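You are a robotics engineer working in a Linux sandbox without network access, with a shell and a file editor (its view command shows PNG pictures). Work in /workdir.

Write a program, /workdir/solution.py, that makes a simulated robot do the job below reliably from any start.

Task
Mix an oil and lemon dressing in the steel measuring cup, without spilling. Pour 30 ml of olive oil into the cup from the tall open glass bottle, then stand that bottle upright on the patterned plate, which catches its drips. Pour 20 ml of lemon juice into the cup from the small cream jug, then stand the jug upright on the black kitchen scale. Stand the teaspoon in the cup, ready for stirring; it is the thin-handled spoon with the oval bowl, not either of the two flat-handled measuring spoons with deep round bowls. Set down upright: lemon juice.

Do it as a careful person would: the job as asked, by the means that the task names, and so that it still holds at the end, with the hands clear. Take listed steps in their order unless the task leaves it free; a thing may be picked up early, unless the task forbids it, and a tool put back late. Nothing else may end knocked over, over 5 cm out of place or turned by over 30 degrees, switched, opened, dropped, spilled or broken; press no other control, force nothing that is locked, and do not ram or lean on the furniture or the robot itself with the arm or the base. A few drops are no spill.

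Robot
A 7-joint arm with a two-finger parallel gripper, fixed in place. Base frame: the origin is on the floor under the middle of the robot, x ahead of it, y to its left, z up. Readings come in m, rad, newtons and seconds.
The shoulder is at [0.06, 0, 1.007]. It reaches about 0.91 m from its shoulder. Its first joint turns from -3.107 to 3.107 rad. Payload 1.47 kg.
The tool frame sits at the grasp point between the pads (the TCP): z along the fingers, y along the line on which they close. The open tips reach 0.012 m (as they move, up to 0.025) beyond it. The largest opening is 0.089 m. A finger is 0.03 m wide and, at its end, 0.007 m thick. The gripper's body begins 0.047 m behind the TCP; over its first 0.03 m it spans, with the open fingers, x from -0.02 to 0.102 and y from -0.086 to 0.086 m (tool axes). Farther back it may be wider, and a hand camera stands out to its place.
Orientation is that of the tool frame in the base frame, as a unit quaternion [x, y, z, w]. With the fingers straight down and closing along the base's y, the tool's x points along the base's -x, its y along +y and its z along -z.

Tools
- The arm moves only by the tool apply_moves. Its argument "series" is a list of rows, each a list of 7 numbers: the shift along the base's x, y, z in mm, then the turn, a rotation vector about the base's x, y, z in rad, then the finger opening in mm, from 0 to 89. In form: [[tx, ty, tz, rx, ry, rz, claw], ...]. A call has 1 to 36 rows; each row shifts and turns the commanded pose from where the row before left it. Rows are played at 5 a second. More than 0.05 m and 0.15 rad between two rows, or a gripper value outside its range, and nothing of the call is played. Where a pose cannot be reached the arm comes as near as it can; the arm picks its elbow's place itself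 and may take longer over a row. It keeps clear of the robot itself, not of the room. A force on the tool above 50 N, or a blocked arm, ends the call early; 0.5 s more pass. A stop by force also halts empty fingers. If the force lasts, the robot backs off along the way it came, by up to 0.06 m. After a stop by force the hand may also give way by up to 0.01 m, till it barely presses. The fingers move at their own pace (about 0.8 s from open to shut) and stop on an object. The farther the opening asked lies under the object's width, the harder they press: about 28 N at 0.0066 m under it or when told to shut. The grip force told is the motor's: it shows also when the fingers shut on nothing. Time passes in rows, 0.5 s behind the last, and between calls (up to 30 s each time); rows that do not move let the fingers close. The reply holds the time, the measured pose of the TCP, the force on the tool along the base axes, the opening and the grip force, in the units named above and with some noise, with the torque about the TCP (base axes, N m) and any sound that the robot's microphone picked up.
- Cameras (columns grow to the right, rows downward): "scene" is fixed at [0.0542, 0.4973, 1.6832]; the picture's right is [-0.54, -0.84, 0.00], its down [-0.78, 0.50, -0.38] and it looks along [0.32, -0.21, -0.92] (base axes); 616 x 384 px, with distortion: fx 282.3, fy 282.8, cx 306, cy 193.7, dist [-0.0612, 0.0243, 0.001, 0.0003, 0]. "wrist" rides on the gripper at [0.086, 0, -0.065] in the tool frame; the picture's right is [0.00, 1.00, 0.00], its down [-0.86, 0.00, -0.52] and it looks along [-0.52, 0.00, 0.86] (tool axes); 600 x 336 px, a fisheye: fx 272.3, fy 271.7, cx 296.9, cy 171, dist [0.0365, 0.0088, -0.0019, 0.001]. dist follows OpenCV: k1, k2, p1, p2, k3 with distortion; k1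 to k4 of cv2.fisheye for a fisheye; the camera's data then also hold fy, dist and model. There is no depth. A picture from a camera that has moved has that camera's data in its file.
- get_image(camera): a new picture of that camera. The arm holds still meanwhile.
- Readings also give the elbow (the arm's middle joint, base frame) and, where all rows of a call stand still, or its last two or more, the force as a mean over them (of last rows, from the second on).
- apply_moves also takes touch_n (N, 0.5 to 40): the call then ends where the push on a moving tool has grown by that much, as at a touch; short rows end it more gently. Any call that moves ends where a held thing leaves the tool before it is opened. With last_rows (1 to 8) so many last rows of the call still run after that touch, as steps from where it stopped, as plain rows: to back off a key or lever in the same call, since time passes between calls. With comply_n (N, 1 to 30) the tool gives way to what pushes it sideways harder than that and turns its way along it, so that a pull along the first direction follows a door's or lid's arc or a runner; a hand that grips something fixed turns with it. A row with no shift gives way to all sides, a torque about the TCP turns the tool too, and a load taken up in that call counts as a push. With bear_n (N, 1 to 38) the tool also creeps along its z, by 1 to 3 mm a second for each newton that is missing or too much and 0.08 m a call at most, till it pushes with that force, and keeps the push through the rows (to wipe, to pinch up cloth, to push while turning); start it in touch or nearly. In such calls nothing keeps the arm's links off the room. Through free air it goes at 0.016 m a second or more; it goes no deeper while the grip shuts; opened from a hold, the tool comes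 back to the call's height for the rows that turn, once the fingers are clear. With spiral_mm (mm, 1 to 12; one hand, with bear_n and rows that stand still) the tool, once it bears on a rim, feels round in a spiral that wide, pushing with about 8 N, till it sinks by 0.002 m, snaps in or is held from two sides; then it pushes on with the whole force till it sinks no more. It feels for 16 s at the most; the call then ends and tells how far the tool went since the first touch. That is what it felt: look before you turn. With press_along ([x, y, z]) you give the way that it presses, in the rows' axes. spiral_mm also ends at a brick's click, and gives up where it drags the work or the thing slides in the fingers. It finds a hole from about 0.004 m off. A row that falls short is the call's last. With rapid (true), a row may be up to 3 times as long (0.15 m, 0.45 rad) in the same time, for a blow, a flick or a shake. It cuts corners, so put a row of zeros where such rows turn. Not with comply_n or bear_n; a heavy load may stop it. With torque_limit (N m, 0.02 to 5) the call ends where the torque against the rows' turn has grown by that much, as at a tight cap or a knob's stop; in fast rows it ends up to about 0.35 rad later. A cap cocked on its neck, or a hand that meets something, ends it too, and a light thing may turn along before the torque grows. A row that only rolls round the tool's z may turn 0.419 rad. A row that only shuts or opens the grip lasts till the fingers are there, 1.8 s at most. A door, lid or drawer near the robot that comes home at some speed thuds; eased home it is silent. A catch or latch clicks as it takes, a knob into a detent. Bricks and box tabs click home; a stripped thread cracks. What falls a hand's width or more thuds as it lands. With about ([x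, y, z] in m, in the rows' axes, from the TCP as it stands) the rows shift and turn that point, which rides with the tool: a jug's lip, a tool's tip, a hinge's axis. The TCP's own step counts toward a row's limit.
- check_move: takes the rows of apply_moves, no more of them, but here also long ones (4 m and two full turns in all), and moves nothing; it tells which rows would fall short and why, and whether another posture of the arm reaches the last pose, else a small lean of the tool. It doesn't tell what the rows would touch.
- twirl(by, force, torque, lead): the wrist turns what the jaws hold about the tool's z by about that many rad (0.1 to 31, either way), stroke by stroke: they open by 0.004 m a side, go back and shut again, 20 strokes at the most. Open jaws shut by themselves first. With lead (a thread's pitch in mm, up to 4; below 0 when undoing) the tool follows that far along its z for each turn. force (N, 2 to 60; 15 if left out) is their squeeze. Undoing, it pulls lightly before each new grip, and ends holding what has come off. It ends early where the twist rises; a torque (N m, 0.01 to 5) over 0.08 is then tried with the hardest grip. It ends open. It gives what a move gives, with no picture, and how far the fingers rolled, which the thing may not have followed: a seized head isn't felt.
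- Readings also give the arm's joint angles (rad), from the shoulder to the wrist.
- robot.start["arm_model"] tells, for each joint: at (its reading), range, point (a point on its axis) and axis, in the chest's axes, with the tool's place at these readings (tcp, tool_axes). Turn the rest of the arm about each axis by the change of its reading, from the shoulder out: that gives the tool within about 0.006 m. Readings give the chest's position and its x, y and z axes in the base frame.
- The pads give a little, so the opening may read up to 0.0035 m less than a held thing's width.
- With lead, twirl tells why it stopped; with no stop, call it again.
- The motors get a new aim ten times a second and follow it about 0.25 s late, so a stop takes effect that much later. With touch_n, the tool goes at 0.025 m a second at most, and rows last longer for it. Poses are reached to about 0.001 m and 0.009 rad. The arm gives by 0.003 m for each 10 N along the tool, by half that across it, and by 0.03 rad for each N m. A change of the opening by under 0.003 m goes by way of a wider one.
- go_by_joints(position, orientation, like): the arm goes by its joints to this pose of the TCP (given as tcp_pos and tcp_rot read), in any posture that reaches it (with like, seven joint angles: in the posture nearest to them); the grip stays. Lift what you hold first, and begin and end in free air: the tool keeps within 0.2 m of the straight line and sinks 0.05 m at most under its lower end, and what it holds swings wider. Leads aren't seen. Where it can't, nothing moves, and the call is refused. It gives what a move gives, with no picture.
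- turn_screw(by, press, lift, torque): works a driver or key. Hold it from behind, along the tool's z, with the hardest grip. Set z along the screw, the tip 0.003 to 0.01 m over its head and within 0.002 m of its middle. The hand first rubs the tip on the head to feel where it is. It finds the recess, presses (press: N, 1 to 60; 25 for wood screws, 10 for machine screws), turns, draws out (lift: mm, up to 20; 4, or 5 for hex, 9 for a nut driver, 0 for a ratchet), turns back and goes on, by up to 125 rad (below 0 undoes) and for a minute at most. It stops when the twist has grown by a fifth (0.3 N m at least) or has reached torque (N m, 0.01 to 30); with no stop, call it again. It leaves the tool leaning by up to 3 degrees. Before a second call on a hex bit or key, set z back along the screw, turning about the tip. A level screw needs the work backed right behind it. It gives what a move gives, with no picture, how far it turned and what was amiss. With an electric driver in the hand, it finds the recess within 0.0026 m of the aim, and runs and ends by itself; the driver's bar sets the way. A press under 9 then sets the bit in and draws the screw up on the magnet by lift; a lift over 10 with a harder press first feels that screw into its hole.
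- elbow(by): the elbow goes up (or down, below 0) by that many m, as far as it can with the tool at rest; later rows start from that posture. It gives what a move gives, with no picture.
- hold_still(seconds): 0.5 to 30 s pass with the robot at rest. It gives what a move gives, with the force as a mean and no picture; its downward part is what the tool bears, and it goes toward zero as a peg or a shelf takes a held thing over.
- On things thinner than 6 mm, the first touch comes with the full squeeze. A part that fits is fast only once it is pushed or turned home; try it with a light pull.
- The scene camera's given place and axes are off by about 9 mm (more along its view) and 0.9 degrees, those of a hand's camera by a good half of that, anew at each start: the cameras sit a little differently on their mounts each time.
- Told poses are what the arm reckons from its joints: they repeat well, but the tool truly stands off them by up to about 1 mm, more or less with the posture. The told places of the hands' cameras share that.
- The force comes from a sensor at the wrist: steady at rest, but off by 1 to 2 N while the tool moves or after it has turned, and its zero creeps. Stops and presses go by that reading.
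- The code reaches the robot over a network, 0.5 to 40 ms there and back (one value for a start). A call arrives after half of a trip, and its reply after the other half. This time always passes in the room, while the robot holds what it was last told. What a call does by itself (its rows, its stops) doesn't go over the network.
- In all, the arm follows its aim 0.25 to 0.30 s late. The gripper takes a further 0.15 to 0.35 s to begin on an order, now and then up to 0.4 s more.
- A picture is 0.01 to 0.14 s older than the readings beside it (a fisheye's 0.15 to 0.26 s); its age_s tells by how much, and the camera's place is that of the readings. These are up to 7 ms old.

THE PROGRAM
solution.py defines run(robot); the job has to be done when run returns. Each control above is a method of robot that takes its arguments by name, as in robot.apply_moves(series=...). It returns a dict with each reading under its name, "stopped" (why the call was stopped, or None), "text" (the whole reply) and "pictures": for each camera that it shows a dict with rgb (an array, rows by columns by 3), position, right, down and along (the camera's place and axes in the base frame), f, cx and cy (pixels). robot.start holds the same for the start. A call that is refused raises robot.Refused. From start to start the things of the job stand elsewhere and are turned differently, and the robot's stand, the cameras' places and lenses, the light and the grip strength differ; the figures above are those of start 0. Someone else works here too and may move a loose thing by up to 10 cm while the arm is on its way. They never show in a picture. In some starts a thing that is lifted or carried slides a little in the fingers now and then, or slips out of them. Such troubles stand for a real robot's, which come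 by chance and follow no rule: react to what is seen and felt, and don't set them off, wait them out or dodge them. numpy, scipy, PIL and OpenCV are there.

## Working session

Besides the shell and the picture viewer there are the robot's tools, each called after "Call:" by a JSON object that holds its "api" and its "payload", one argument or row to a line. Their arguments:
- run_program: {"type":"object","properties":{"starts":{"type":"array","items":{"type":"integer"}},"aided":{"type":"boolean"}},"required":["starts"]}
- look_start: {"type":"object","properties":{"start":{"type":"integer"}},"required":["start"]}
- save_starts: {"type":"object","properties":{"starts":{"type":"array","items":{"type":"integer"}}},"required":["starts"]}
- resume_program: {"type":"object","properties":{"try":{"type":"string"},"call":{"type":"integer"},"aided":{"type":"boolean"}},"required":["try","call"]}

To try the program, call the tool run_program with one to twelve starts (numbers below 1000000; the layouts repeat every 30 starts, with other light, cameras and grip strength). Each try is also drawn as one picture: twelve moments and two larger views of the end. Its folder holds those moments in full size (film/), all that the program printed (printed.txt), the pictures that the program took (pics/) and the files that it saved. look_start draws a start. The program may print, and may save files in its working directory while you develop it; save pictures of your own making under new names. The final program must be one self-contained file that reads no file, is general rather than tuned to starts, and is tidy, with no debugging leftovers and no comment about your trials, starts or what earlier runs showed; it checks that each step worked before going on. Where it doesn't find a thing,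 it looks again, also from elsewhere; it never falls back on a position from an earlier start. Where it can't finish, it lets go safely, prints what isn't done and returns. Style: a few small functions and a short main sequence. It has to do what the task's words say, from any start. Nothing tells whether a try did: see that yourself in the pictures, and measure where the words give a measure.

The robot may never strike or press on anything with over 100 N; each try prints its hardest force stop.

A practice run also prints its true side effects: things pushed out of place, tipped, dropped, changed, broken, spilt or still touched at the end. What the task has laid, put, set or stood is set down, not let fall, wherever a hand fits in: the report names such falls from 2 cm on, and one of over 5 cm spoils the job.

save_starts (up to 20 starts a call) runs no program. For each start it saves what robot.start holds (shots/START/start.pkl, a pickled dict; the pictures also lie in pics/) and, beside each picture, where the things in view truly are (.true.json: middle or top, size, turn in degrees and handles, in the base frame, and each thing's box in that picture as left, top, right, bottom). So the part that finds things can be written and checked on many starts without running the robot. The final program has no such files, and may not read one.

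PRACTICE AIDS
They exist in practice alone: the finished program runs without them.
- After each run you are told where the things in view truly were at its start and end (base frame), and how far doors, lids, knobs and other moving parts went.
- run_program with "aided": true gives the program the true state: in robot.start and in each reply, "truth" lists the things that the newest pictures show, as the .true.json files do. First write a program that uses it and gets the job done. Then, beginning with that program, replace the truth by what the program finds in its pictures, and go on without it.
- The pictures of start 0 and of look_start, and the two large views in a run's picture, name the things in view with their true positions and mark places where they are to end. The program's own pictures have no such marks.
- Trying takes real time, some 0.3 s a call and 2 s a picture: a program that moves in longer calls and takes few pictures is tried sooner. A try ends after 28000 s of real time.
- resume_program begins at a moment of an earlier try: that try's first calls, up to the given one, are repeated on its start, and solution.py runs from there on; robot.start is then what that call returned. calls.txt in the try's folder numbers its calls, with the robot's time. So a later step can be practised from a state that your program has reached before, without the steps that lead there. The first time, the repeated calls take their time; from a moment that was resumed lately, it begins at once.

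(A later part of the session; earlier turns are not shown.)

```bash
cd /workdir; cat src/b_things.py src/c_plan.py src/d_arm.py
```

```text
def rod(radius, *points):
    """A line through points (x, z)."""
    return [(x, 0, z, radius) for x, z in points]


def frame(left, right, half, height):
    """The four sides of a level oblong."""
    return [[(x, -half, height, 0), (x, half, height, 0)] for x in (left, right)] + mirrored([(left, half, height, 0), (right, half, height, 0)])


SPOON_HANDLE = [(-23, 0, 12.5, 2.3), (-44, 0, 11, 1.8), (-79, 0, 6.9, 3.2), (-115, 0, 3.2, 4.2)]
SHAPES = dict(      # in the order in which they are looked for
    scale=Shape(frame(-108.8, 108.8, 84, 16) + frame(-97.8, -72.9, 30.3, 18), spacing=0.005, slack=0.012, turns=8),
    bowl=Shape([ring(116.3, 91.8)], spacing=0.006, slack=0.008),
    plate=Shape([ring(114.6, 20.3), ring(79.4, 14.8), ring(64.9, 4.5)], spacing=0.006, slack=0.008),
    jug=Shape([ring(29.4, 98.5, 1.1, 7.5, 0.76), rod(5.7, (-32, 84), (-50, 86), (-64, 79), (-71.6, 65), (-66, 48), (-53, 33), (-40, 26))],
              [(28.8, 0), (31.1, 8), (34.8, 20), (37.6, 35), (35, 52), (32.2, 66), (30.4, 80)]),
    cup=Shape([ring(42.4, 64.4, 0.75, 5.6, 0.6), rod(1.15, (-43, 60), (-58, 59.4), (-65.4, 54), (-71, 35))], [(23.7, 0), (25.7, 2), (34.6, 31), (40.7, 60)]),
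    salt=Shape([ring(42.4, 45, 1.8)], [(40, 0), (43, 4), (43.3, 40)]),
    bottle=Shape([ring(12.6, 245.7, 1), ring(11.4, 267.6)],
                 [(27, 0), (31.2, 5), (31.2, 166), (29, 175), (24, 185), (18.8, 195), (13.6, 205), (12.5, 215), (12.5, 240)], spacing=0.003),
    spoon=Shape([ring(14, 7.4) * (1.6, 1, 1, 1), SPOON_HANDLE],
                bare=[[(45, 0, 0, 2), (28, 0, 0, 2)], [(-25, 0, 0, 13), (-110, 0, 0, 14)], [(20, 0, 0, 23), (-20, 0, 0, 23)]],
                spacing=0.001, slack=0.004, core=Shape([ring(17, 7)], spacing=0.0012)))
CLOSE_UPS = dict(   # what shows of a thing in the hand, or right before it
    bottle=Shape([ring(12.9, 245.7, 1.4)], [(31.1, 110), (31.1, 166), (30.7, 170), (29.2, 175), (24, 185), (18.65, 195), (13.75, 205),
                                            (12.6, 210), (12.1, 220), (12.1, 240)], spacing=0.0012),
    jug=Shape([ring(30.35, 100.1, 0, 8.2, 0.7), rod(6.4, (-40, 88), (-50, 87.3), (-60.8, 81.6), (-70.3, 68.9), (-69.6, 56))], spacing=0.001),
    cup=Shape([ring(42.4, 64, 1.0, 5.6, 0.6)], spacing=0.0005),
    spoon=Shape([SPOON_HANDLE], spacing=0.0007))


def aiming(pictures, poses):
    """The turn of the wrist camera about the fingertips that makes all pictures agree on where these things are."""
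    tips, rows = np.array([0, 0.035, 0.1]), [np.eye(3, 4 + 2 * len(poses)) * 0.05]
    for k, (name, pose) in enumerate(poses.items()):
        for picture in pictures:
            seen, match = SHAPES[name].settle([picture], pose, [0.004, 0.004, 0, 0, 0, 0.015], rounds=9)
            ray = place_of(seen) - picture.position
            moves = np.cross(picture.axes.T, ray - picture.axes @ tips)
            moves -= ray * moves[:, 2:] / ray[2]
            row = np.c_[-moves[:, :2].T, np.eye(2, 2 * len(poses), 2 * k), place_of(seen)[:2] - place_of(pose)[:2]]
            rows.append(row * (match > 0.35) * (ray[2] / norm(ray)) ** 2)
    rows = np.vstack(rows)
    return shift(tips) @ turn(np.linalg.lstsq(rows[:, :-1], rows[:, -1], rcond=None)[0][:3]) @ shift(-tips)


# ---------------------------------------------------------------- a model of the arm, and routes tried on it

SHOULDER = np.array([0.06, 0.0, 1.007])
MAST = (-0.11, 0.175, 0.035, 1.5)            # obstacles are upright cylinders: x, y, radius, top
HEAD = np.array([-0.08, 0.18, 1.55, 0.12])
OPEN = 0.089
PALM = [(0, y, -0.07, 0.025) for y in (-0.03, 0, 0.03)] + [(0, y, -0.11, 0.036) for y in (-0.017, 0.017)] + [
    (0.089, 0, -0.086, 0.021), (0.055, 0, -0.115, 0.015), (-0.042, 0, -0.104, 0.025), (0, 0, -0.165, 0.045),
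    (0, 0, -0.21, 0.043), (0, 0, -0.255, 0.043)]


def hand_balls(opening):
    """Balls (x, y, z, radius) that cover the hand, in the tool frame."""
    y, tip = opening / 2, 0.025 - 1.6 * opening ** 2
    finger = [(x, y + 0.005, tip - back, 0.009) for x in (-0.008, 0.008) for back in (0.008, 0.03)]
    finger += [(0, 0.04 + 0.75 * y, -0.045 - 0.6 * y, 0.013), (0, 0.02 + 0.85 * y, -0.045, 0.013)]
    return np.array(PALM + finger + [(x, -y, z, r) for x, y, z, r in finger])


def clear_of(balls, obstacles):
    """The least distance from the balls of each candidate to the obstacles."""
    x, y, radius, top = np.array(obstacles).T
    side = np.hypot(balls[..., :1] - x, balls[..., 1:2] - y) - radius
    above = balls[..., 2:3] - top
    distance = np.where((side > 0) & (above > 0), np.hypot(side, above), np.maximum(side, above))
    return (distance.min(-1) - balls[..., 3]).min(-1)


def apart(a, b):
    """The least distance between two sets of balls, for each candidate."""
    return (norm(a[:, :, None, :3] - b[:, None, :, :3], axis=3) - a[:, :, None, 3] - b[:, None, :, 3]).min((1, 2))


class ArmModel:
    """Kinematics and clearances for batches of joint angles."""

    def __init__(self, start):
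        told, chest = start["arm_model"], np.array(start["chest position"])
        self.at, (self.low, self.high) = np.array(told["at"]), np.array(told["range"]).T
        self.low[3] = 0.53      # the elbow is never quite stretched
        self.points = np.vstack([told["point"], told["tcp"]]) + chest
        self.axes = np.array(told["axis"]) / norm(told["axis"], axis=1, keepdims=True)
        self.cross = np.cross(np.eye(3), self.axes[:, None])
        self.tool = Rotation.from_matrix(np.transpose(told["tool_axes"])).as_matrix()

    def forward(self, q):
        """The tool's pose, and the joints' places and axes."""
        a = (q - self.at)[..., None, None]
        turns = np.eye(3) + np.sin(a) * self.cross + (1 - np.cos(a)) * (self.cross @ self.cross)
        points, axes, rot = np.empty((len(q), 8, 3)), np.empty((len(q), 7, 3)), np.eye(3)
        points[:, 0] = self.points[0]
        for i in range(7):
            rot = rot @ turns[:, i]
            axes[:, i] = rot @ self.axes[i]
            points[:, i + 1] = points[:, i] + rot @ (self.points[i + 1] - self.points[i])
        pose = shift(points[:, 7])
        pose[:, :3, :3] = rot @ self.tool
        return pose, points[:, :7], axes

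    def reach(self, q, goal, rounds, damping=1e-4):
        """The joints nearest to q that reach the goals, as the robot picks them, and what is left over."""
        for done in range(rounds + 1):
            pose, points, axes = self.forward(q)
            error = np.hstack(gap(pose, goal))
            if done == rounds:
                return q, np.abs(error).max(1)
            jac = np.concatenate([np.cross(axes, place_of(pose)[:, None] - points), axes], 2)
            step = (jac @ np.linalg.solve(jac.swapaxes(1, 2) @ jac + damping * np.eye(6), error[..., None]))[..., 0]
            q = np.clip(q + step / np.maximum(1, 2 * np.abs(step).max(1, keepdims=True)), self.low, self.high)

    def freedom(self, q):
        return np.minimum(q - self.low, self.high - q).min(1)

    def balls(self, q, opening):
        """Balls that cover the upper arm (3), the forearm (4), the wrist (3) and the hand."""
        pose, points, axes = self.forward(q)
        upper = [points[:, 2] - axes[:, 2] * back for back in (0.2, 0.1, 0)]
        fore = [points[:, 3] - axes[:, 3] * 0.03] + [points[:, 4] - axes[:, 4] * back for back in (0.3, 0.23, 0.16)]
        wrist = [points[:, 4] - axes[:, 4] * 0.09 - axes[:, 5] * 0.04, points[:, 4] - axes[:, 5] * 0.045, points[:, 4]]
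        radii = np.tile([0.06, 0.06, 0.06, 0.085, 0.06, 0.055, 0.05, 0.05, 0.052, 0.052], (len(q), 1))
        return np.hstack([np.dstack([np.stack(upper + fore + wrist, 1), radii]), carried_balls(pose, hand_balls(opening))])

    def clearance(self, q, obstacles, opening=OPEN, touching=()):
        """The room left to the obstacles and the robot itself.  The hand may meet the things in touching,
        which the rest of the arm has to keep off."""
        balls = self.balls(q, opening)
        return np.min([clear_of(balls, [MAST, *obstacles]), clear_of(balls[:, :10], [MAST, *touching]),
                       clear_of(balls[:, 5:], [(*SHOULDER[:2], 0.075, 1.075)]), apart(balls, HEAD[None, None]),
                       apart(balls[:, 7:], balls[:, :3]), apart(balls[:, 10:], balls[:, 3:7]) + 0.01], 0)


class Routes:
    """Candidate routes of the hand, extended leg by leg; those that the arm can't follow drop out.
    Whatever array is set as an attribute holds one row for each candidate."""

    def __init__(self, model, q, **choices):
        self.model = model
        self.first = self.q = q
        self.pose = model.forward(q)[0]
        self.freedom, self.cost = np.ones(len(q)), np.zeros(len(q))
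        vars(self).update(choices)

    @classmethod
    def anywhere(cls, model, poses, **choices):
        """Routes that begin at the poses, in whatever posture."""
        seeds = uniform(0.7 * model.low, 0.7 * model.high, (len(poses), 7))
        seeds[:, 0] = heading(place_of(poses) - SHOULDER) + RNG.normal(0, 0.8, len(poses))
        seeds[:, 1:3] *= 0.5
        q, error = model.reach(seeds, poses, 25, 1e-3)
        routes = cls(model, q, **choices)
        routes.pose = poses
        routes.keep((error < 1e-3) & (model.freedom(q) > 0.15))
        return routes

    def __len__(self):
        return len(self.q)

    def keep(self, which):
        vars(self).update({name: rows[which] for name, rows in vars(self).items() if isinstance(rows, np.ndarray)})
        if not len(self):
            raise NoWay

    def score(self):
        return np.minimum(self.freedom / 0.4, 1) - self.cost

    def branch(self, count):
        """Copy the candidates, the better ones more often, to try different next legs on them."""
        weight = np.exp(2.5 * (self.score() - self.score().max()))
        self.keep(RNG.choice(len(self), count, p=weight / weight.sum()))
        return count

    def follow(self, name, poses, obstacles, load=None, least=0.008, **hand):
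        """Add a leg through the poses.  load: balls of a held thing, whose frame the tool has at self.grip."""
        setattr(self, name, np.stack([np.broadcast_to(pose, self.pose.shape) for pose in poses], 1))
        self.room = np.full(len(self), 0.03)
        for k in range(len(poses)):
            step, rotvec = gap(self.pose, getattr(self, name)[:, k])
            parts = int(max(norm(step, axis=1).max() / 0.03, norm(rotvec, axis=1).max() / 0.15)) + 1
            self.step, self.rotvec = step / parts, rotvec / parts
            for _ in range(parts):
                self.pose = moved(self.pose, self.step, self.rotvec)
                q, error = self.model.reach(self.q, self.pose, 2)
                swing, self.q = np.abs(q - self.q).max(1), q
                allowed = 0.02 + 2.5 * norm(self.rotvec, axis=1) + 10 * norm(self.step, axis=1)
                room = self.model.clearance(q, obstacles, **hand)
                if load is not None:
                    balls = carried_balls(self.pose @ inv(self.grip), load)
                    room = np.minimum(room, clear_of(balls, [MAST, (*SHOULDER[:2], 0.12, 1.4), *obstacles]))
                self.room, self.freedom = np.minimum(self.room, room), np.minimum(self.freedom, self.model.freedom(q))
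                self.cost = self.cost + 0.04 * swing
                self.keep((error < 2e-3) & (swing < allowed) & (room > least) & (self.freedom > 0.08))
        self.cost = self.cost + 20 * (0.03 - self.room)

    def carry(self, name, goals, obstacles, load, **hand):
        """Add a leg that takes an upright held thing to the goals, turning it either way round."""
        begin, count = self.pose @ inv(self.grip), len(self)
        spin = wrapped(heading(goals[:, :3, 0]) - heading(begin[:, :3, 0]))
        spin -= 2 * np.pi * np.sign(spin) * (np.abs(spin) > uniform(1.5, 4, count))
        middle = (place_of(begin) + place_of(goals)) / 2
        middle[:, 2] = np.maximum(begin[:, 2, 3], goals[:, 2, 3]) + uniform(0, 0.1, count)
        middle[:, :2] += (middle - SHOULDER)[:, :2] * uniform(-0.15, 0.35, (count, 1))
        via = shift(middle) @ turn(Z, heading(begin[:, :3, 0]) + spin / 2)
        self.follow(name, [via @ self.grip, goals @ self.grip], obstacles, load, **hand)

    def best(self, count=1):
        self.keep(np.argsort(-self.score())[:count])
        return self


def joint_line(a, b, step):
    return np.linspace(a, b, int(np.abs(b - a).max() / step) + 2)


def joint_way(model, start, goal, obstacles):
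    """Joint angles to pass through on a clear way from start to goal."""
    need = min(0.05, model.clearance(np.array([start, goal]), obstacles).min() - 0.004)

    def free(a, b):
        return model.clearance(joint_line(a, b, 0.05), obstacles).min() >= need

    if free(start, goal):
        return [goal]
    trees = [[start]], [[goal]]
    for attempt in range(1500):
        near = start + (goal - start) * uniform() + RNG.normal(0, 0.25 + attempt / 400, 7)
        via = np.clip(near, model.low + 0.1, model.high - 0.1)
        joined = []
        for tree in trees:
            way = min(tree, key=lambda way: norm(way[-1] - via) + 0.5 * len(way))
            if free(way[-1], via):
                tree.append(way + [via])
                joined.append(way)
        if len(joined) == 2:
            return joined[0][1:] + [via] + joined[1][::-1]
    raise NoWay
# ---------------------------------------------------------------- the arm itself

class Arm:
    """Moves the robot and keeps the pose and the opening that it was last told."""

    def __init__(self, robot):
        self.robot, self.reading, self.model = robot, robot.start, ArmModel(robot.start)
        self.pose, self.opening = self.measured(), OPEN

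    def measured(self):
        return shift(self.reading["tcp_pos"]) @ turn(Rotation.from_quat(self.reading["tcp_rot"]).as_rotvec())

    def joints(self):
        return np.array(self.reading["joint angles"])

    def play(self, poses, **options):
        """Send one row for each pose.  Tells why the robot stopped early, if it did."""
        for k in range(0, len(poses), 36):
            rows = []
            for pose in poses[k:k + 36]:
                step, rotvec = gap(self.pose, pose)
                rows.append([*(1000 * step).tolist(), *rotvec.tolist(), 1000 * float(self.opening)])
                self.pose = pose
            self.reading = self.robot.apply_moves(series=rows, **options)
            step, rotvec = gap(self.pose, self.measured())
            if self.reading["stopped"] or norm(step) > 0.012 or norm(rotvec) > 0.08:
                self.pose = self.measured()
                return self.reading["stopped"] or "fell short"
        return None

    def glide(self, poses, speed=0.12, **options):
        """Go through the poses, easing in and out so that nothing sloshes."""
        corners = np.array([self.pose, *poses])
        step, rotvec = gap(corners[:-1], corners[1:])
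        length = np.maximum(norm(step, axis=1), 0.25 * norm(rotvec, axis=1)) + 1e-9
        ends = np.r_[0, np.cumsum(length)]
        count = np.arange(int(ends[-1] / (0.2 * speed) + 2 * min(1, ends[-1] / 0.03)) + 1)
        pace = np.minimum(np.minimum(count, count[::-1]) + 1, 3)
        along = np.cumsum(pace) / pace.sum() * ends[-1]
        leg = np.clip(np.searchsorted(ends, along) - 1, 0, len(length) - 1)
        part = ((along - ends[leg]) / length[leg])[:, None]
        return self.play(moved(corners[leg], step[leg] * part, rotvec[leg] * part), **options)

    def go(self, poses, speed=0.12, **options):
        stop = self.glide(poses, speed, **options)
        if stop:
            raise Trouble("the arm stopped: " + stop)

    def width(self):
        return self.reading["gripper_width"]

    def shoot(self):
        """What the wrist camera shows once the hand has come to rest."""
        time.sleep(0.4)
        self.reading = {**self.reading, **self.robot.get_image(camera="wrist")}
        return self.reading["pictures"]["wrist"]

    def open_to(self, opening):
        self.opening = opening
        self.play([self.pose] * 3)

    def swing(self, goal, obstacles):
        """Take the empty hand to a posture."""
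        for via in joint_way(self.model, self.joints(), goal, obstacles):
            for q in joint_line(self.joints(), via, 0.8)[1:]:
                pose = self.model.forward(q[None])[0][0]
                try:
                    self.reading = self.robot.go_by_joints(position=place_of(pose).tolist(), like=q.tolist(),
                                                           orientation=Rotation.from_matrix(pose[:3, :3]).as_quat().tolist())
                except self.robot.Refused as refusal:
                    raise Trouble(f"the arm would not move: {refusal}")
                self.pose = pose
                if self.reading["stopped"]:
                    self.pose = self.measured()
                    raise Trouble("the arm stopped: " + self.reading["stopped"])
```

```bash
cd /workdir; cat src/e_kitchen.py src/e_liquid.py
```

```text
# ---------------------------------------------------------------- what stands where

LOW_THINGS = (0, 0, 2, COUNTER + 0.015)
ANYTHING = [(*place_of(shift(SHOULDER) @ turn(Z, a) @ shift(0.52, 0, 0))[:2], 0.3, 1.17) for a in np.arange(-100, 101, 20) * DEG]
WITHIN_REACH, BEFORE_THE_SCALE, NEARBY = ((-0.1, -1), (1.05, 1)), ((-0.7, -0.65), (0.05, 0.5)), ((-0.13, -0.13), (0.13, 0.13))
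FOOTPRINTS = dict(      # upright cylinders: x and y in the thing's frame, radius, top
    bottle=[(0, 0, 0.033, 0.268)], cup=[(0, 0, 0.044, 0.065), (-0.056, 0, 0.013, 0.062)],
    jug=[(0, 0, 0.04, 0.1), (-0.048, 0, 0.012, 0.092), (-0.066, 0, 0.012, 0.088)], plate=[(0, 0, 0.115, 0.021)],
    scale=[(x, y, 0.052, 0.02) for x in (-0.064, 0, 0.064) for y in (-0.04, 0.04)],
    spoon=[], salt=[(0, 0, 0.044, 0.046)], bowl=[(0, 0, 0.12, 0.095)])
BALLS = dict(
    bottle=np.array([(0, 0, z, 0.034) for z in (0.025, 0.06, 0.095, 0.13, 0.165)] + [(0, 0, z, 0.015) for z in (0.21, 0.235, 0.257)]),
    jug=np.array([(0, 0, 0.036, 0.038), (0, 0, 0.072, 0.03), (0.028, 0, 0.094, 0.01), (-0.052, 0, 0.055, 0.028)]),
    spoon=np.array([(0.007, 0, 0.007, 0.016), (-0.028, 0, 0.01, 0.008), (-0.058, 0, 0.01, 0.006), (-0.108, 0, 0.004, 0.007)]))
WIDTHS = dict(bottle=0.063, jug=0.074, spoon=0.007)
PLAY = dict(            # how far a vessel can move in the fingers: along its axis, and in turns about x, y and z
    bottle=np.array([(-0.075, -0.3, 0, 0), (0.002, 0.3, 0, 0)]), jug=np.array([(-0.016, -0.55, -0.03, -0.1), (0.001, 0.55, 0.15, 0.1)]))
PINCH = dict(bottle=0, jug=-0.014)      # where the pads bear on it, counted from their middle


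def in_sight(cameras, points, balls):
    """For each pose of the wrist camera, whether all points are in its picture and none behind its balls."""
    rays = points - place_of(cameras)[:, None]
    far = norm(rays, axis=2, keepdims=True)
    _, down, along = np.moveaxis(rays / far @ cameras[:, :3, :3], -1, 0)
    framed = (along > 0.56) & (np.abs(down / np.sinc(np.arccos(along) / np.pi)) < 0.56)
    centres = balls[..., :3] - place_of(cameras)[:, None]
    depth = rays / far @ centres.swapaxes(1, 2)
    hidden = (depth > 0) & (depth < far) & ((centres ** 2).sum(2)[:, None] - depth ** 2 < balls[:, None, :, 3] ** 2)
    return framed.all(1) & ~hidden.any((1, 2))


class Kitchen:
    """Knows where the things stand and how the hand holds one, and looks to keep that true."""

    def __init__(self, robot):
        self.arm, self.mount = Arm(robot), None
        self.poses, self.ruled_out = {}, {name: [] for name in SHAPES}
        self.held, self.firm, self.span, self.slides = None, True, OPEN, 0
        self.grip = self.first_grip = np.eye(4)         # the tool's pose in the frame of the held thing

    def cylinders(self, name):
        pose = self.poses[name]
        return [(*place_of(pose @ shift(x, y, 0))[:2], radius, pose[2, 3] + top) for x, y, radius, top in FOOTPRINTS[name]]

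    def obstacles(self, *but):
        return [LOW_THINGS] + [each for name in self.poses if name not in (self.held, *but) for each in self.cylinders(name)]

    def hand(self):
        """Balls that cover the fingers and what they hold, in the tool frame."""
        load = carried_balls(inv(self.grip), BALLS[self.held]) if self.held else np.zeros((0, 4))
        return np.vstack([hand_balls(self.arm.width())[len(PALM):], load])

    def from_the_side(self):
        return self.held and self.first_grip[2, 2] > -0.8

    def look(self):
        """A picture from where the hand is.  It also tells how the hand holds what it holds."""
        data = self.arm.shoot()
        if self.held and self.arm.width() < 0.4 * WIDTHS[self.held]:
            name, self.held = self.held, None
            del self.poses[name]
            raise Trouble(f"the {name} slipped out of the fingers")
        if self.from_the_side():
            self.check_hold(Picture(data, self.mount))
        return Picture(data, self.mount, carried_balls(self.arm.pose, self.hand()))

    def note_hold(self, name):
        """Note how the fingers have closed on a thing."""
        self.held, self.first_grip, self.firm, self.span, self.slides = name, self.grip, True, self.arm.width(), 0
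        if self.from_the_side():
            picture, spread = Picture(self.arm.shoot(), self.mount), [0.0005, 0.001, 0.0005, 0.002, 0.002, 0.02 * (name == "jug")]
            poses = picture.tool @ inv(self.grip) @ shift(RNG.normal(0, (0.0005, 0.003, 0.0005), (500, 3)))
            self.grip = self.first_grip = inv(CLOSE_UPS[name].pick([picture], poses, 0.0005, spread)[0]) @ picture.tool

    def check_hold(self, picture):
        """Follow a vessel that slides or pivots in the fingers."""
        def guesses(grip, part):
            middle, change = shift(0, 0, grip[2, 3] + PINCH[self.held]), part * uniform(*play, (2500, 4))
            return tool @ inv(grip) @ middle @ turn(change[:, 1:]) @ shift(0, 0, change[:, 0]) @ inv(middle)

        shape, tool, play = CLOSE_UPS[self.held], picture.tool, PLAY[self.held]
        poses, spread = np.vstack([guesses(self.first_grip, 1), guesses(self.grip, 0.35)]), [0.0003, 0.0003, 0.001, *(0.015 * (play[1, 1:] > 0))]
        pose, match = shape.pick([picture], poses, 0.0005, spread, shift(0, 0, self.grip[2, 3] + PINCH[self.held]))
        still = shape.settle([picture], tool @ inv(self.grip), [0.0003, 0.0003, 0.0003, 0, 0, 0], rounds=4)[1]
        if match > 0.3 and (match > still + 0.08 or self.has_shifted()):
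            self.grip, self.span, self.slides = inv(pose) @ tool, self.arm.width(), self.slides + 1
        self.firm = max(match, still) > 0.3 and self.grip[2, 3] - self.first_grip[2, 3] < dict(bottle=0.035, jug=0.015)[self.held]

    def has_shifted(self):
        return abs(self.arm.width() - self.span) > 0.0003

    def need_firm_hold(self):
        if not self.firm:
            raise Trouble(f"the {self.held} has slid too far in the fingers")

    def find(self, name, pictures, origin=None, area=NEARBY):
        """Search an area for a thing, near its last place unless told otherwise.  Tells whether it is there."""
        shape, last = SHAPES[name], self.poses[name] if origin is None else origin
        beside = [other for other, pose in self.poses.items() if other not in (name, self.held) and abs(pose[2, 3] - last[2, 3]) < 0.002]
        avoid = [(x, y, radius + 0.015) for other in beside for x, y, radius, _ in self.cylinders(other)]
        pose, match = shape.search(pictures, last, *area, avoid + self.ruled_out[name])
        least = 0.4 if name == "spoon" and len(pictures) == 1 else 0.28
        if origin is None:
            unmoved, _ = shape.settle(pictures, last, UPRIGHT)
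            trust = shape.trust(pictures, unmoved)
            if trust > max(least, match * (0.88 if norm(gap(last, pose)[0]) < 0.05 else 0.65)):
                pose, match = unmoved, trust
        if match < least:
            return False
        spin = wrapped(heading(last[:3, 0]) - heading(pose[:3, 0]))
        self.poses[name] = pose @ turn(Z, dict(scale=np.pi * (abs(spin) > np.pi / 2), bottle=spin).get(name, 0))
        return True

    def locate(self, name):
        """Look where a thing is now.  Tells how far that is from where it was taken to be."""
        before = self.poses[name]
        if not self.find(name, [self.look()]):
            raise Trouble(f"the {name} is not to be seen where it was")
        step, rotvec = gap(before, self.poses[name])
        return max(norm(step), 0.05 * norm(rotvec))

    def look_over(self, name, count=1500):
        """A picture of a thing from above, taken with the empty hand."""
        model, here = self.arm.model, np.tile(self.arm.joints(), (count, 1))
        cameras = pointing(uniform(-np.pi, np.pi, count), uniform(60, 90, count) * DEG) @ turn(Z, uniform(0, np.pi, count))
        poses = shift(place_of(self.poses[name])) @ cameras @ shift(0, 0, -uniform(0.3, 0.42, count)) @ inv(CAMERA)
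        q, error = model.reach(here, poses, 20, 1e-3)
        routes = Routes(model, q, cost=np.abs(norm(q - here, axis=1) - 0.5))
        routes.keep((error < 1e-3) & (model.freedom(q) > 0.15) & (model.clearance(q, self.obstacles()) > 0.05))
        self.arm.swing(routes.best().q[0], self.obstacles())
        return self.look()

    def confirm(self, name):
        """Look at a thing from close above.  If it is not there, the next survey looks elsewhere."""
        if not any(self.find(name, [self.look_over(name)], self.poses[name]) for _ in range(2)):
            self.ruled_out[name] = self.ruled_out[name][-1:] + [(*place_of(self.poses[name])[:2], 0.07)]
            raise Trouble(f"the {name} is not where it seemed to be")
        self.ruled_out[name] = []

    def survey(self):
        """Look over the counter from above, each time from other places, and find everything on it."""
        arm, views, first = self.arm, [], self.mount is None
        aside = 0 if first else uniform(-10, 10)
        sweep = [((azimuth + aside) * DEG, -0.4, 0, 1.75, 0, 1.5 if azimuth % 40 else 1.2, 0) for azimuth in range(-80, 81, 20)]
        for joints in sweep if arm.joints()[0] < 0 else sweep[::-1]:
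            arm.swing(np.array(joints), self.obstacles() + ([] if "bottle" in self.poses else ANYTHING))
            views.append((arm.shoot(), carried_balls(arm.pose, self.hand())))
        if first:
            self.mount = mounting([Picture(data) for data, _ in views])
        self.identify(views, first)

    def identify(self, views, first):
        pictures = [Picture(data, self.mount, balls) for data, balls in views]
        for name in SHAPES:
            anywhere = (self.poses["scale"], BEFORE_THE_SCALE) if name != "scale" else (shift(0, 0, COUNTER), WITHIN_REACH)
            found = self.find(name, pictures, *(anywhere if name not in self.poses or self.ruled_out[name] else ()))
            if not found and name not in ("bowl", "salt", *self.poses):
                raise Trouble(f"the {name} is nowhere to be seen")
            if first and name == "plate":
                self.mount = self.mount @ aiming(pictures, self.poses)
                pictures = [Picture(data, self.mount, balls) for data, balls in views]
                self.poses = {name: SHAPES[name].settle(pictures, pose, UPRIGHT)[0] for name, pose in self.poses.items()}

    def routes(self, count=1):
        """Routes that begin where the arm is."""
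        return Routes(self.arm.model, np.tile(self.arm.joints(), (count, 1)), grip=np.tile(self.grip, (count, 1, 1)))

    def viewpoints(self, name, radius, elevation, distance, tilt, lowest=0.008, count=40000):
        """Routes to poses from which the camera sees a level circle on a thing past the held one, which leans
        by tilt at the most and stays that much above the counter."""
        begin, target = self.arm.pose, place_of(self.poses[name]) + 0.03 * Z
        swing = heading(target - SHOULDER) - heading(place_of(begin) - SHOULDER)
        poses = turn(Z, RNG.normal(swing * uniform(0, 1, count), 0.6)) @ turn(RNG.normal(0, 0.4, (count, 3))) @ begin
        rays = (poses @ CAMERA @ turn(np.c_[uniform(-0.2, 0.45, count), uniform(-0.85, 0.85, count), np.zeros(count)]))[:, :3, 2]
        far, steep = uniform(*distance, count), np.arcsin(-rays[:, 2]) / DEG
        poses[:, :3, 3] += target - rays * far[:, None] - place_of(poses @ CAMERA)
        fit = ((poses @ inv(self.grip))[:, 2, 2] > np.cos(tilt * DEG)) & (steep > elevation[0]) & (steep < elevation[1])
        poses, far, balls = poses[fit], far[fit], carried_balls(poses[fit], self.hand())
        routes = self.routes(len(poses))
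        step, rotvec = gap(begin, poses)
        bow = norm(step, axis=1, keepdims=True) * uniform(0, 0.8, (len(poses), 1))
        routes.via = moved(begin, step / 2 + bow * (place_of(begin) + step / 2 - SHOULDER), rotvec / 2)
        routes.goal, routes.cost = poses, 1.3 * np.log(far) + bow[:, 0] + 0.5 * norm(np.hstack([step, rotvec]), axis=1)
        routes.keep(in_sight(poses @ CAMERA, target + ring(radius, 0)[::6, :3] / 1000, balls) & (clear_of(balls, [LOW_THINGS]) > lowest))
        routes.best(700)
        routes.follow("look", [routes.via, routes.goal], self.obstacles(), BALLS[self.held], opening=self.arm.width())
        return routes


# ---------------------------------------------------------------- the level in the cup, and how much has been poured

FLOOR, TAPER = 0.0265, 0.2206       # the cup's inner radius at its floor, and how that grows with the height
HEIGHTS = np.arange(-0.008, 0.034, 0.0001)


def depth(ml):
    return (np.cbrt(FLOOR ** 3 + 3e-6 * TAPER * ml / np.pi) - FLOOR) / TAPER


def read_level(picture, cup):
    """The height at which the green of the oil ends on the cup's far wall, and how yellow it is below that.
    In an empty cup: the height of the floor's edge, and 0."""
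    angle, height = np.meshgrid(heading(cup - picture.position) + np.linspace(-0.9, 0.9, 60), HEIGHTS)
    radius = FLOOR + TAPER * (height - 0.0015)
    pixel = picture.pixel(cup + np.dstack([radius * np.cos(angle), radius * np.sin(angle), height]))
    red, green, blue = (picture.sample(picture.colour[..., k], pixel) for k in range(3))
    fading, brightening = ndimage.gaussian_filter1d([red - green, red + green + blue], 6, axis=1, order=1)
    line = fading.mean(1).argmax()
    if fading[line].mean() < 0.0006:
        return HEIGHTS[np.tanh(33 * brightening[HEIGHTS < 0.008]).mean(1).argmax()], 0
    yellow = (green - blue).mean(1)
    return HEIGHTS[line], yellow[max(0, line - 90):max(1, line - 50)].mean() - yellow[line:][-60:].mean()


@dataclass
class Liquid:
    """A liquid, its vessel, and a cloud of guesses at what has been poured.  Tilts are in degrees."""
    vessel: str
    amount: float       # ml to pour
    before: float       # ml that are in the cup by then
    lip: tuple          # in the vessel's frame
    tall: float         # how far the vessel hangs below its lip
    poised: float       # a tilt at which nothing runs
    onset: float        # about where it begins to run, give or take the doubt
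    doubt: float
    steepest: float
    drain: float        # ml that are free to run for each degree beyond the onset
    slowness: float     # seconds in which most of them do
    most: float         # ml in one pour
    faint: float        # ml that may not show yet
    jump: float         # how the line on the wall moves as soon as they do

    def __post_init__(self, count=5000):
        self.poured, self.zero, self.onsets = np.zeros(count), np.zeros(count), np.full(count, self.onset)
        self.times, self.jumps = self.slowness * RNG.lognormal(0, 0.2, count), RNG.normal(self.jump, 0.0004, count)
        self.pours, self.shows, self.plain = 0, False, 0

    def tipped(self, spot, degrees):
        """The vessel's pose with its lip over the spot, as low as its body allows."""
        height = max(0.02, self.tall * np.cos(degrees * DEG))
        return spot @ shift(0, 0, height) @ turn(Y, degrees * DEG) @ shift(-np.array(self.lip))

    def missing(self):
        return self.amount - self.poured.mean()

    def unsettle(self, part):
        self.onsets = self.onsets + part * self.doubt * RNG.standard_t(4, len(self.onsets))

    def gain(self, degrees, seconds):
        """What runs out while the vessel goes to a tilt, stays there so long and comes back."""
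        return np.maximum(0, (degrees - self.onsets) * self.drain - self.poured) * (1 - np.exp(-(seconds + 0.8) / self.times))

    def choose(self, options, gains):
        """The first option that gives enough: likely under what is missing, but a good part of it."""
        want, (likely, high) = min(self.missing() + 0.3, self.most), np.percentile(gains, [50, 88], axis=1)
        return options[np.argmax(np.r_[((high > want) & (likely > 0.4 * want))[:-1], True])]

    def next_tilt(self):
        degrees = np.arange(self.poised, self.steepest, 0.05)
        return self.choose(degrees, self.gain(degrees[:, None], 0.3 + min(self.missing(), self.most) / 10))

    def next_stay(self, degrees):
        seconds = np.arange(0, 2.5, 0.05)
        return self.choose(seconds, self.gain(degrees, seconds[:, None]))

    def line(self):
        return self.zero + depth(self.before + self.poured) + self.jumps * self.shows

    def tare(self, height, yellow):
        """Take this reading, from a new place, as that of what is in the cup now."""
        self.zero, self.plain = self.zero + height - self.line() + RNG.normal(0, 0.0002, len(self.zero)), yellow

    def account(self, pour, slid, height=None, yellow=0):
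        """Add a pour (tilt and stay) to the guesses, and keep those that agree with the reading after it."""
        self.unsettle(1 if slid else 0.12)
        self.poured = self.poured + self.gain(*pour) * RNG.lognormal(0, 0.08, len(self.poured))
        self.pours, self.shows = self.pours + 1, self.shows or yellow > self.plain + 0.06
        if height is None:
            return
        if self.shows:
            weight = (1 + ((self.line() - height) / 0.0006) ** 2) ** -2.5 * (0.01 + (self.poured > 0))
        else:
            weight = (1 + (self.poured / self.faint) ** 2) ** -2.5
        kept = RNG.choice(len(weight), len(weight), p=weight / weight.sum())
        vars(self).update({name: rows[kept] for name, rows in vars(self).items() if isinstance(rows, np.ndarray)})
```

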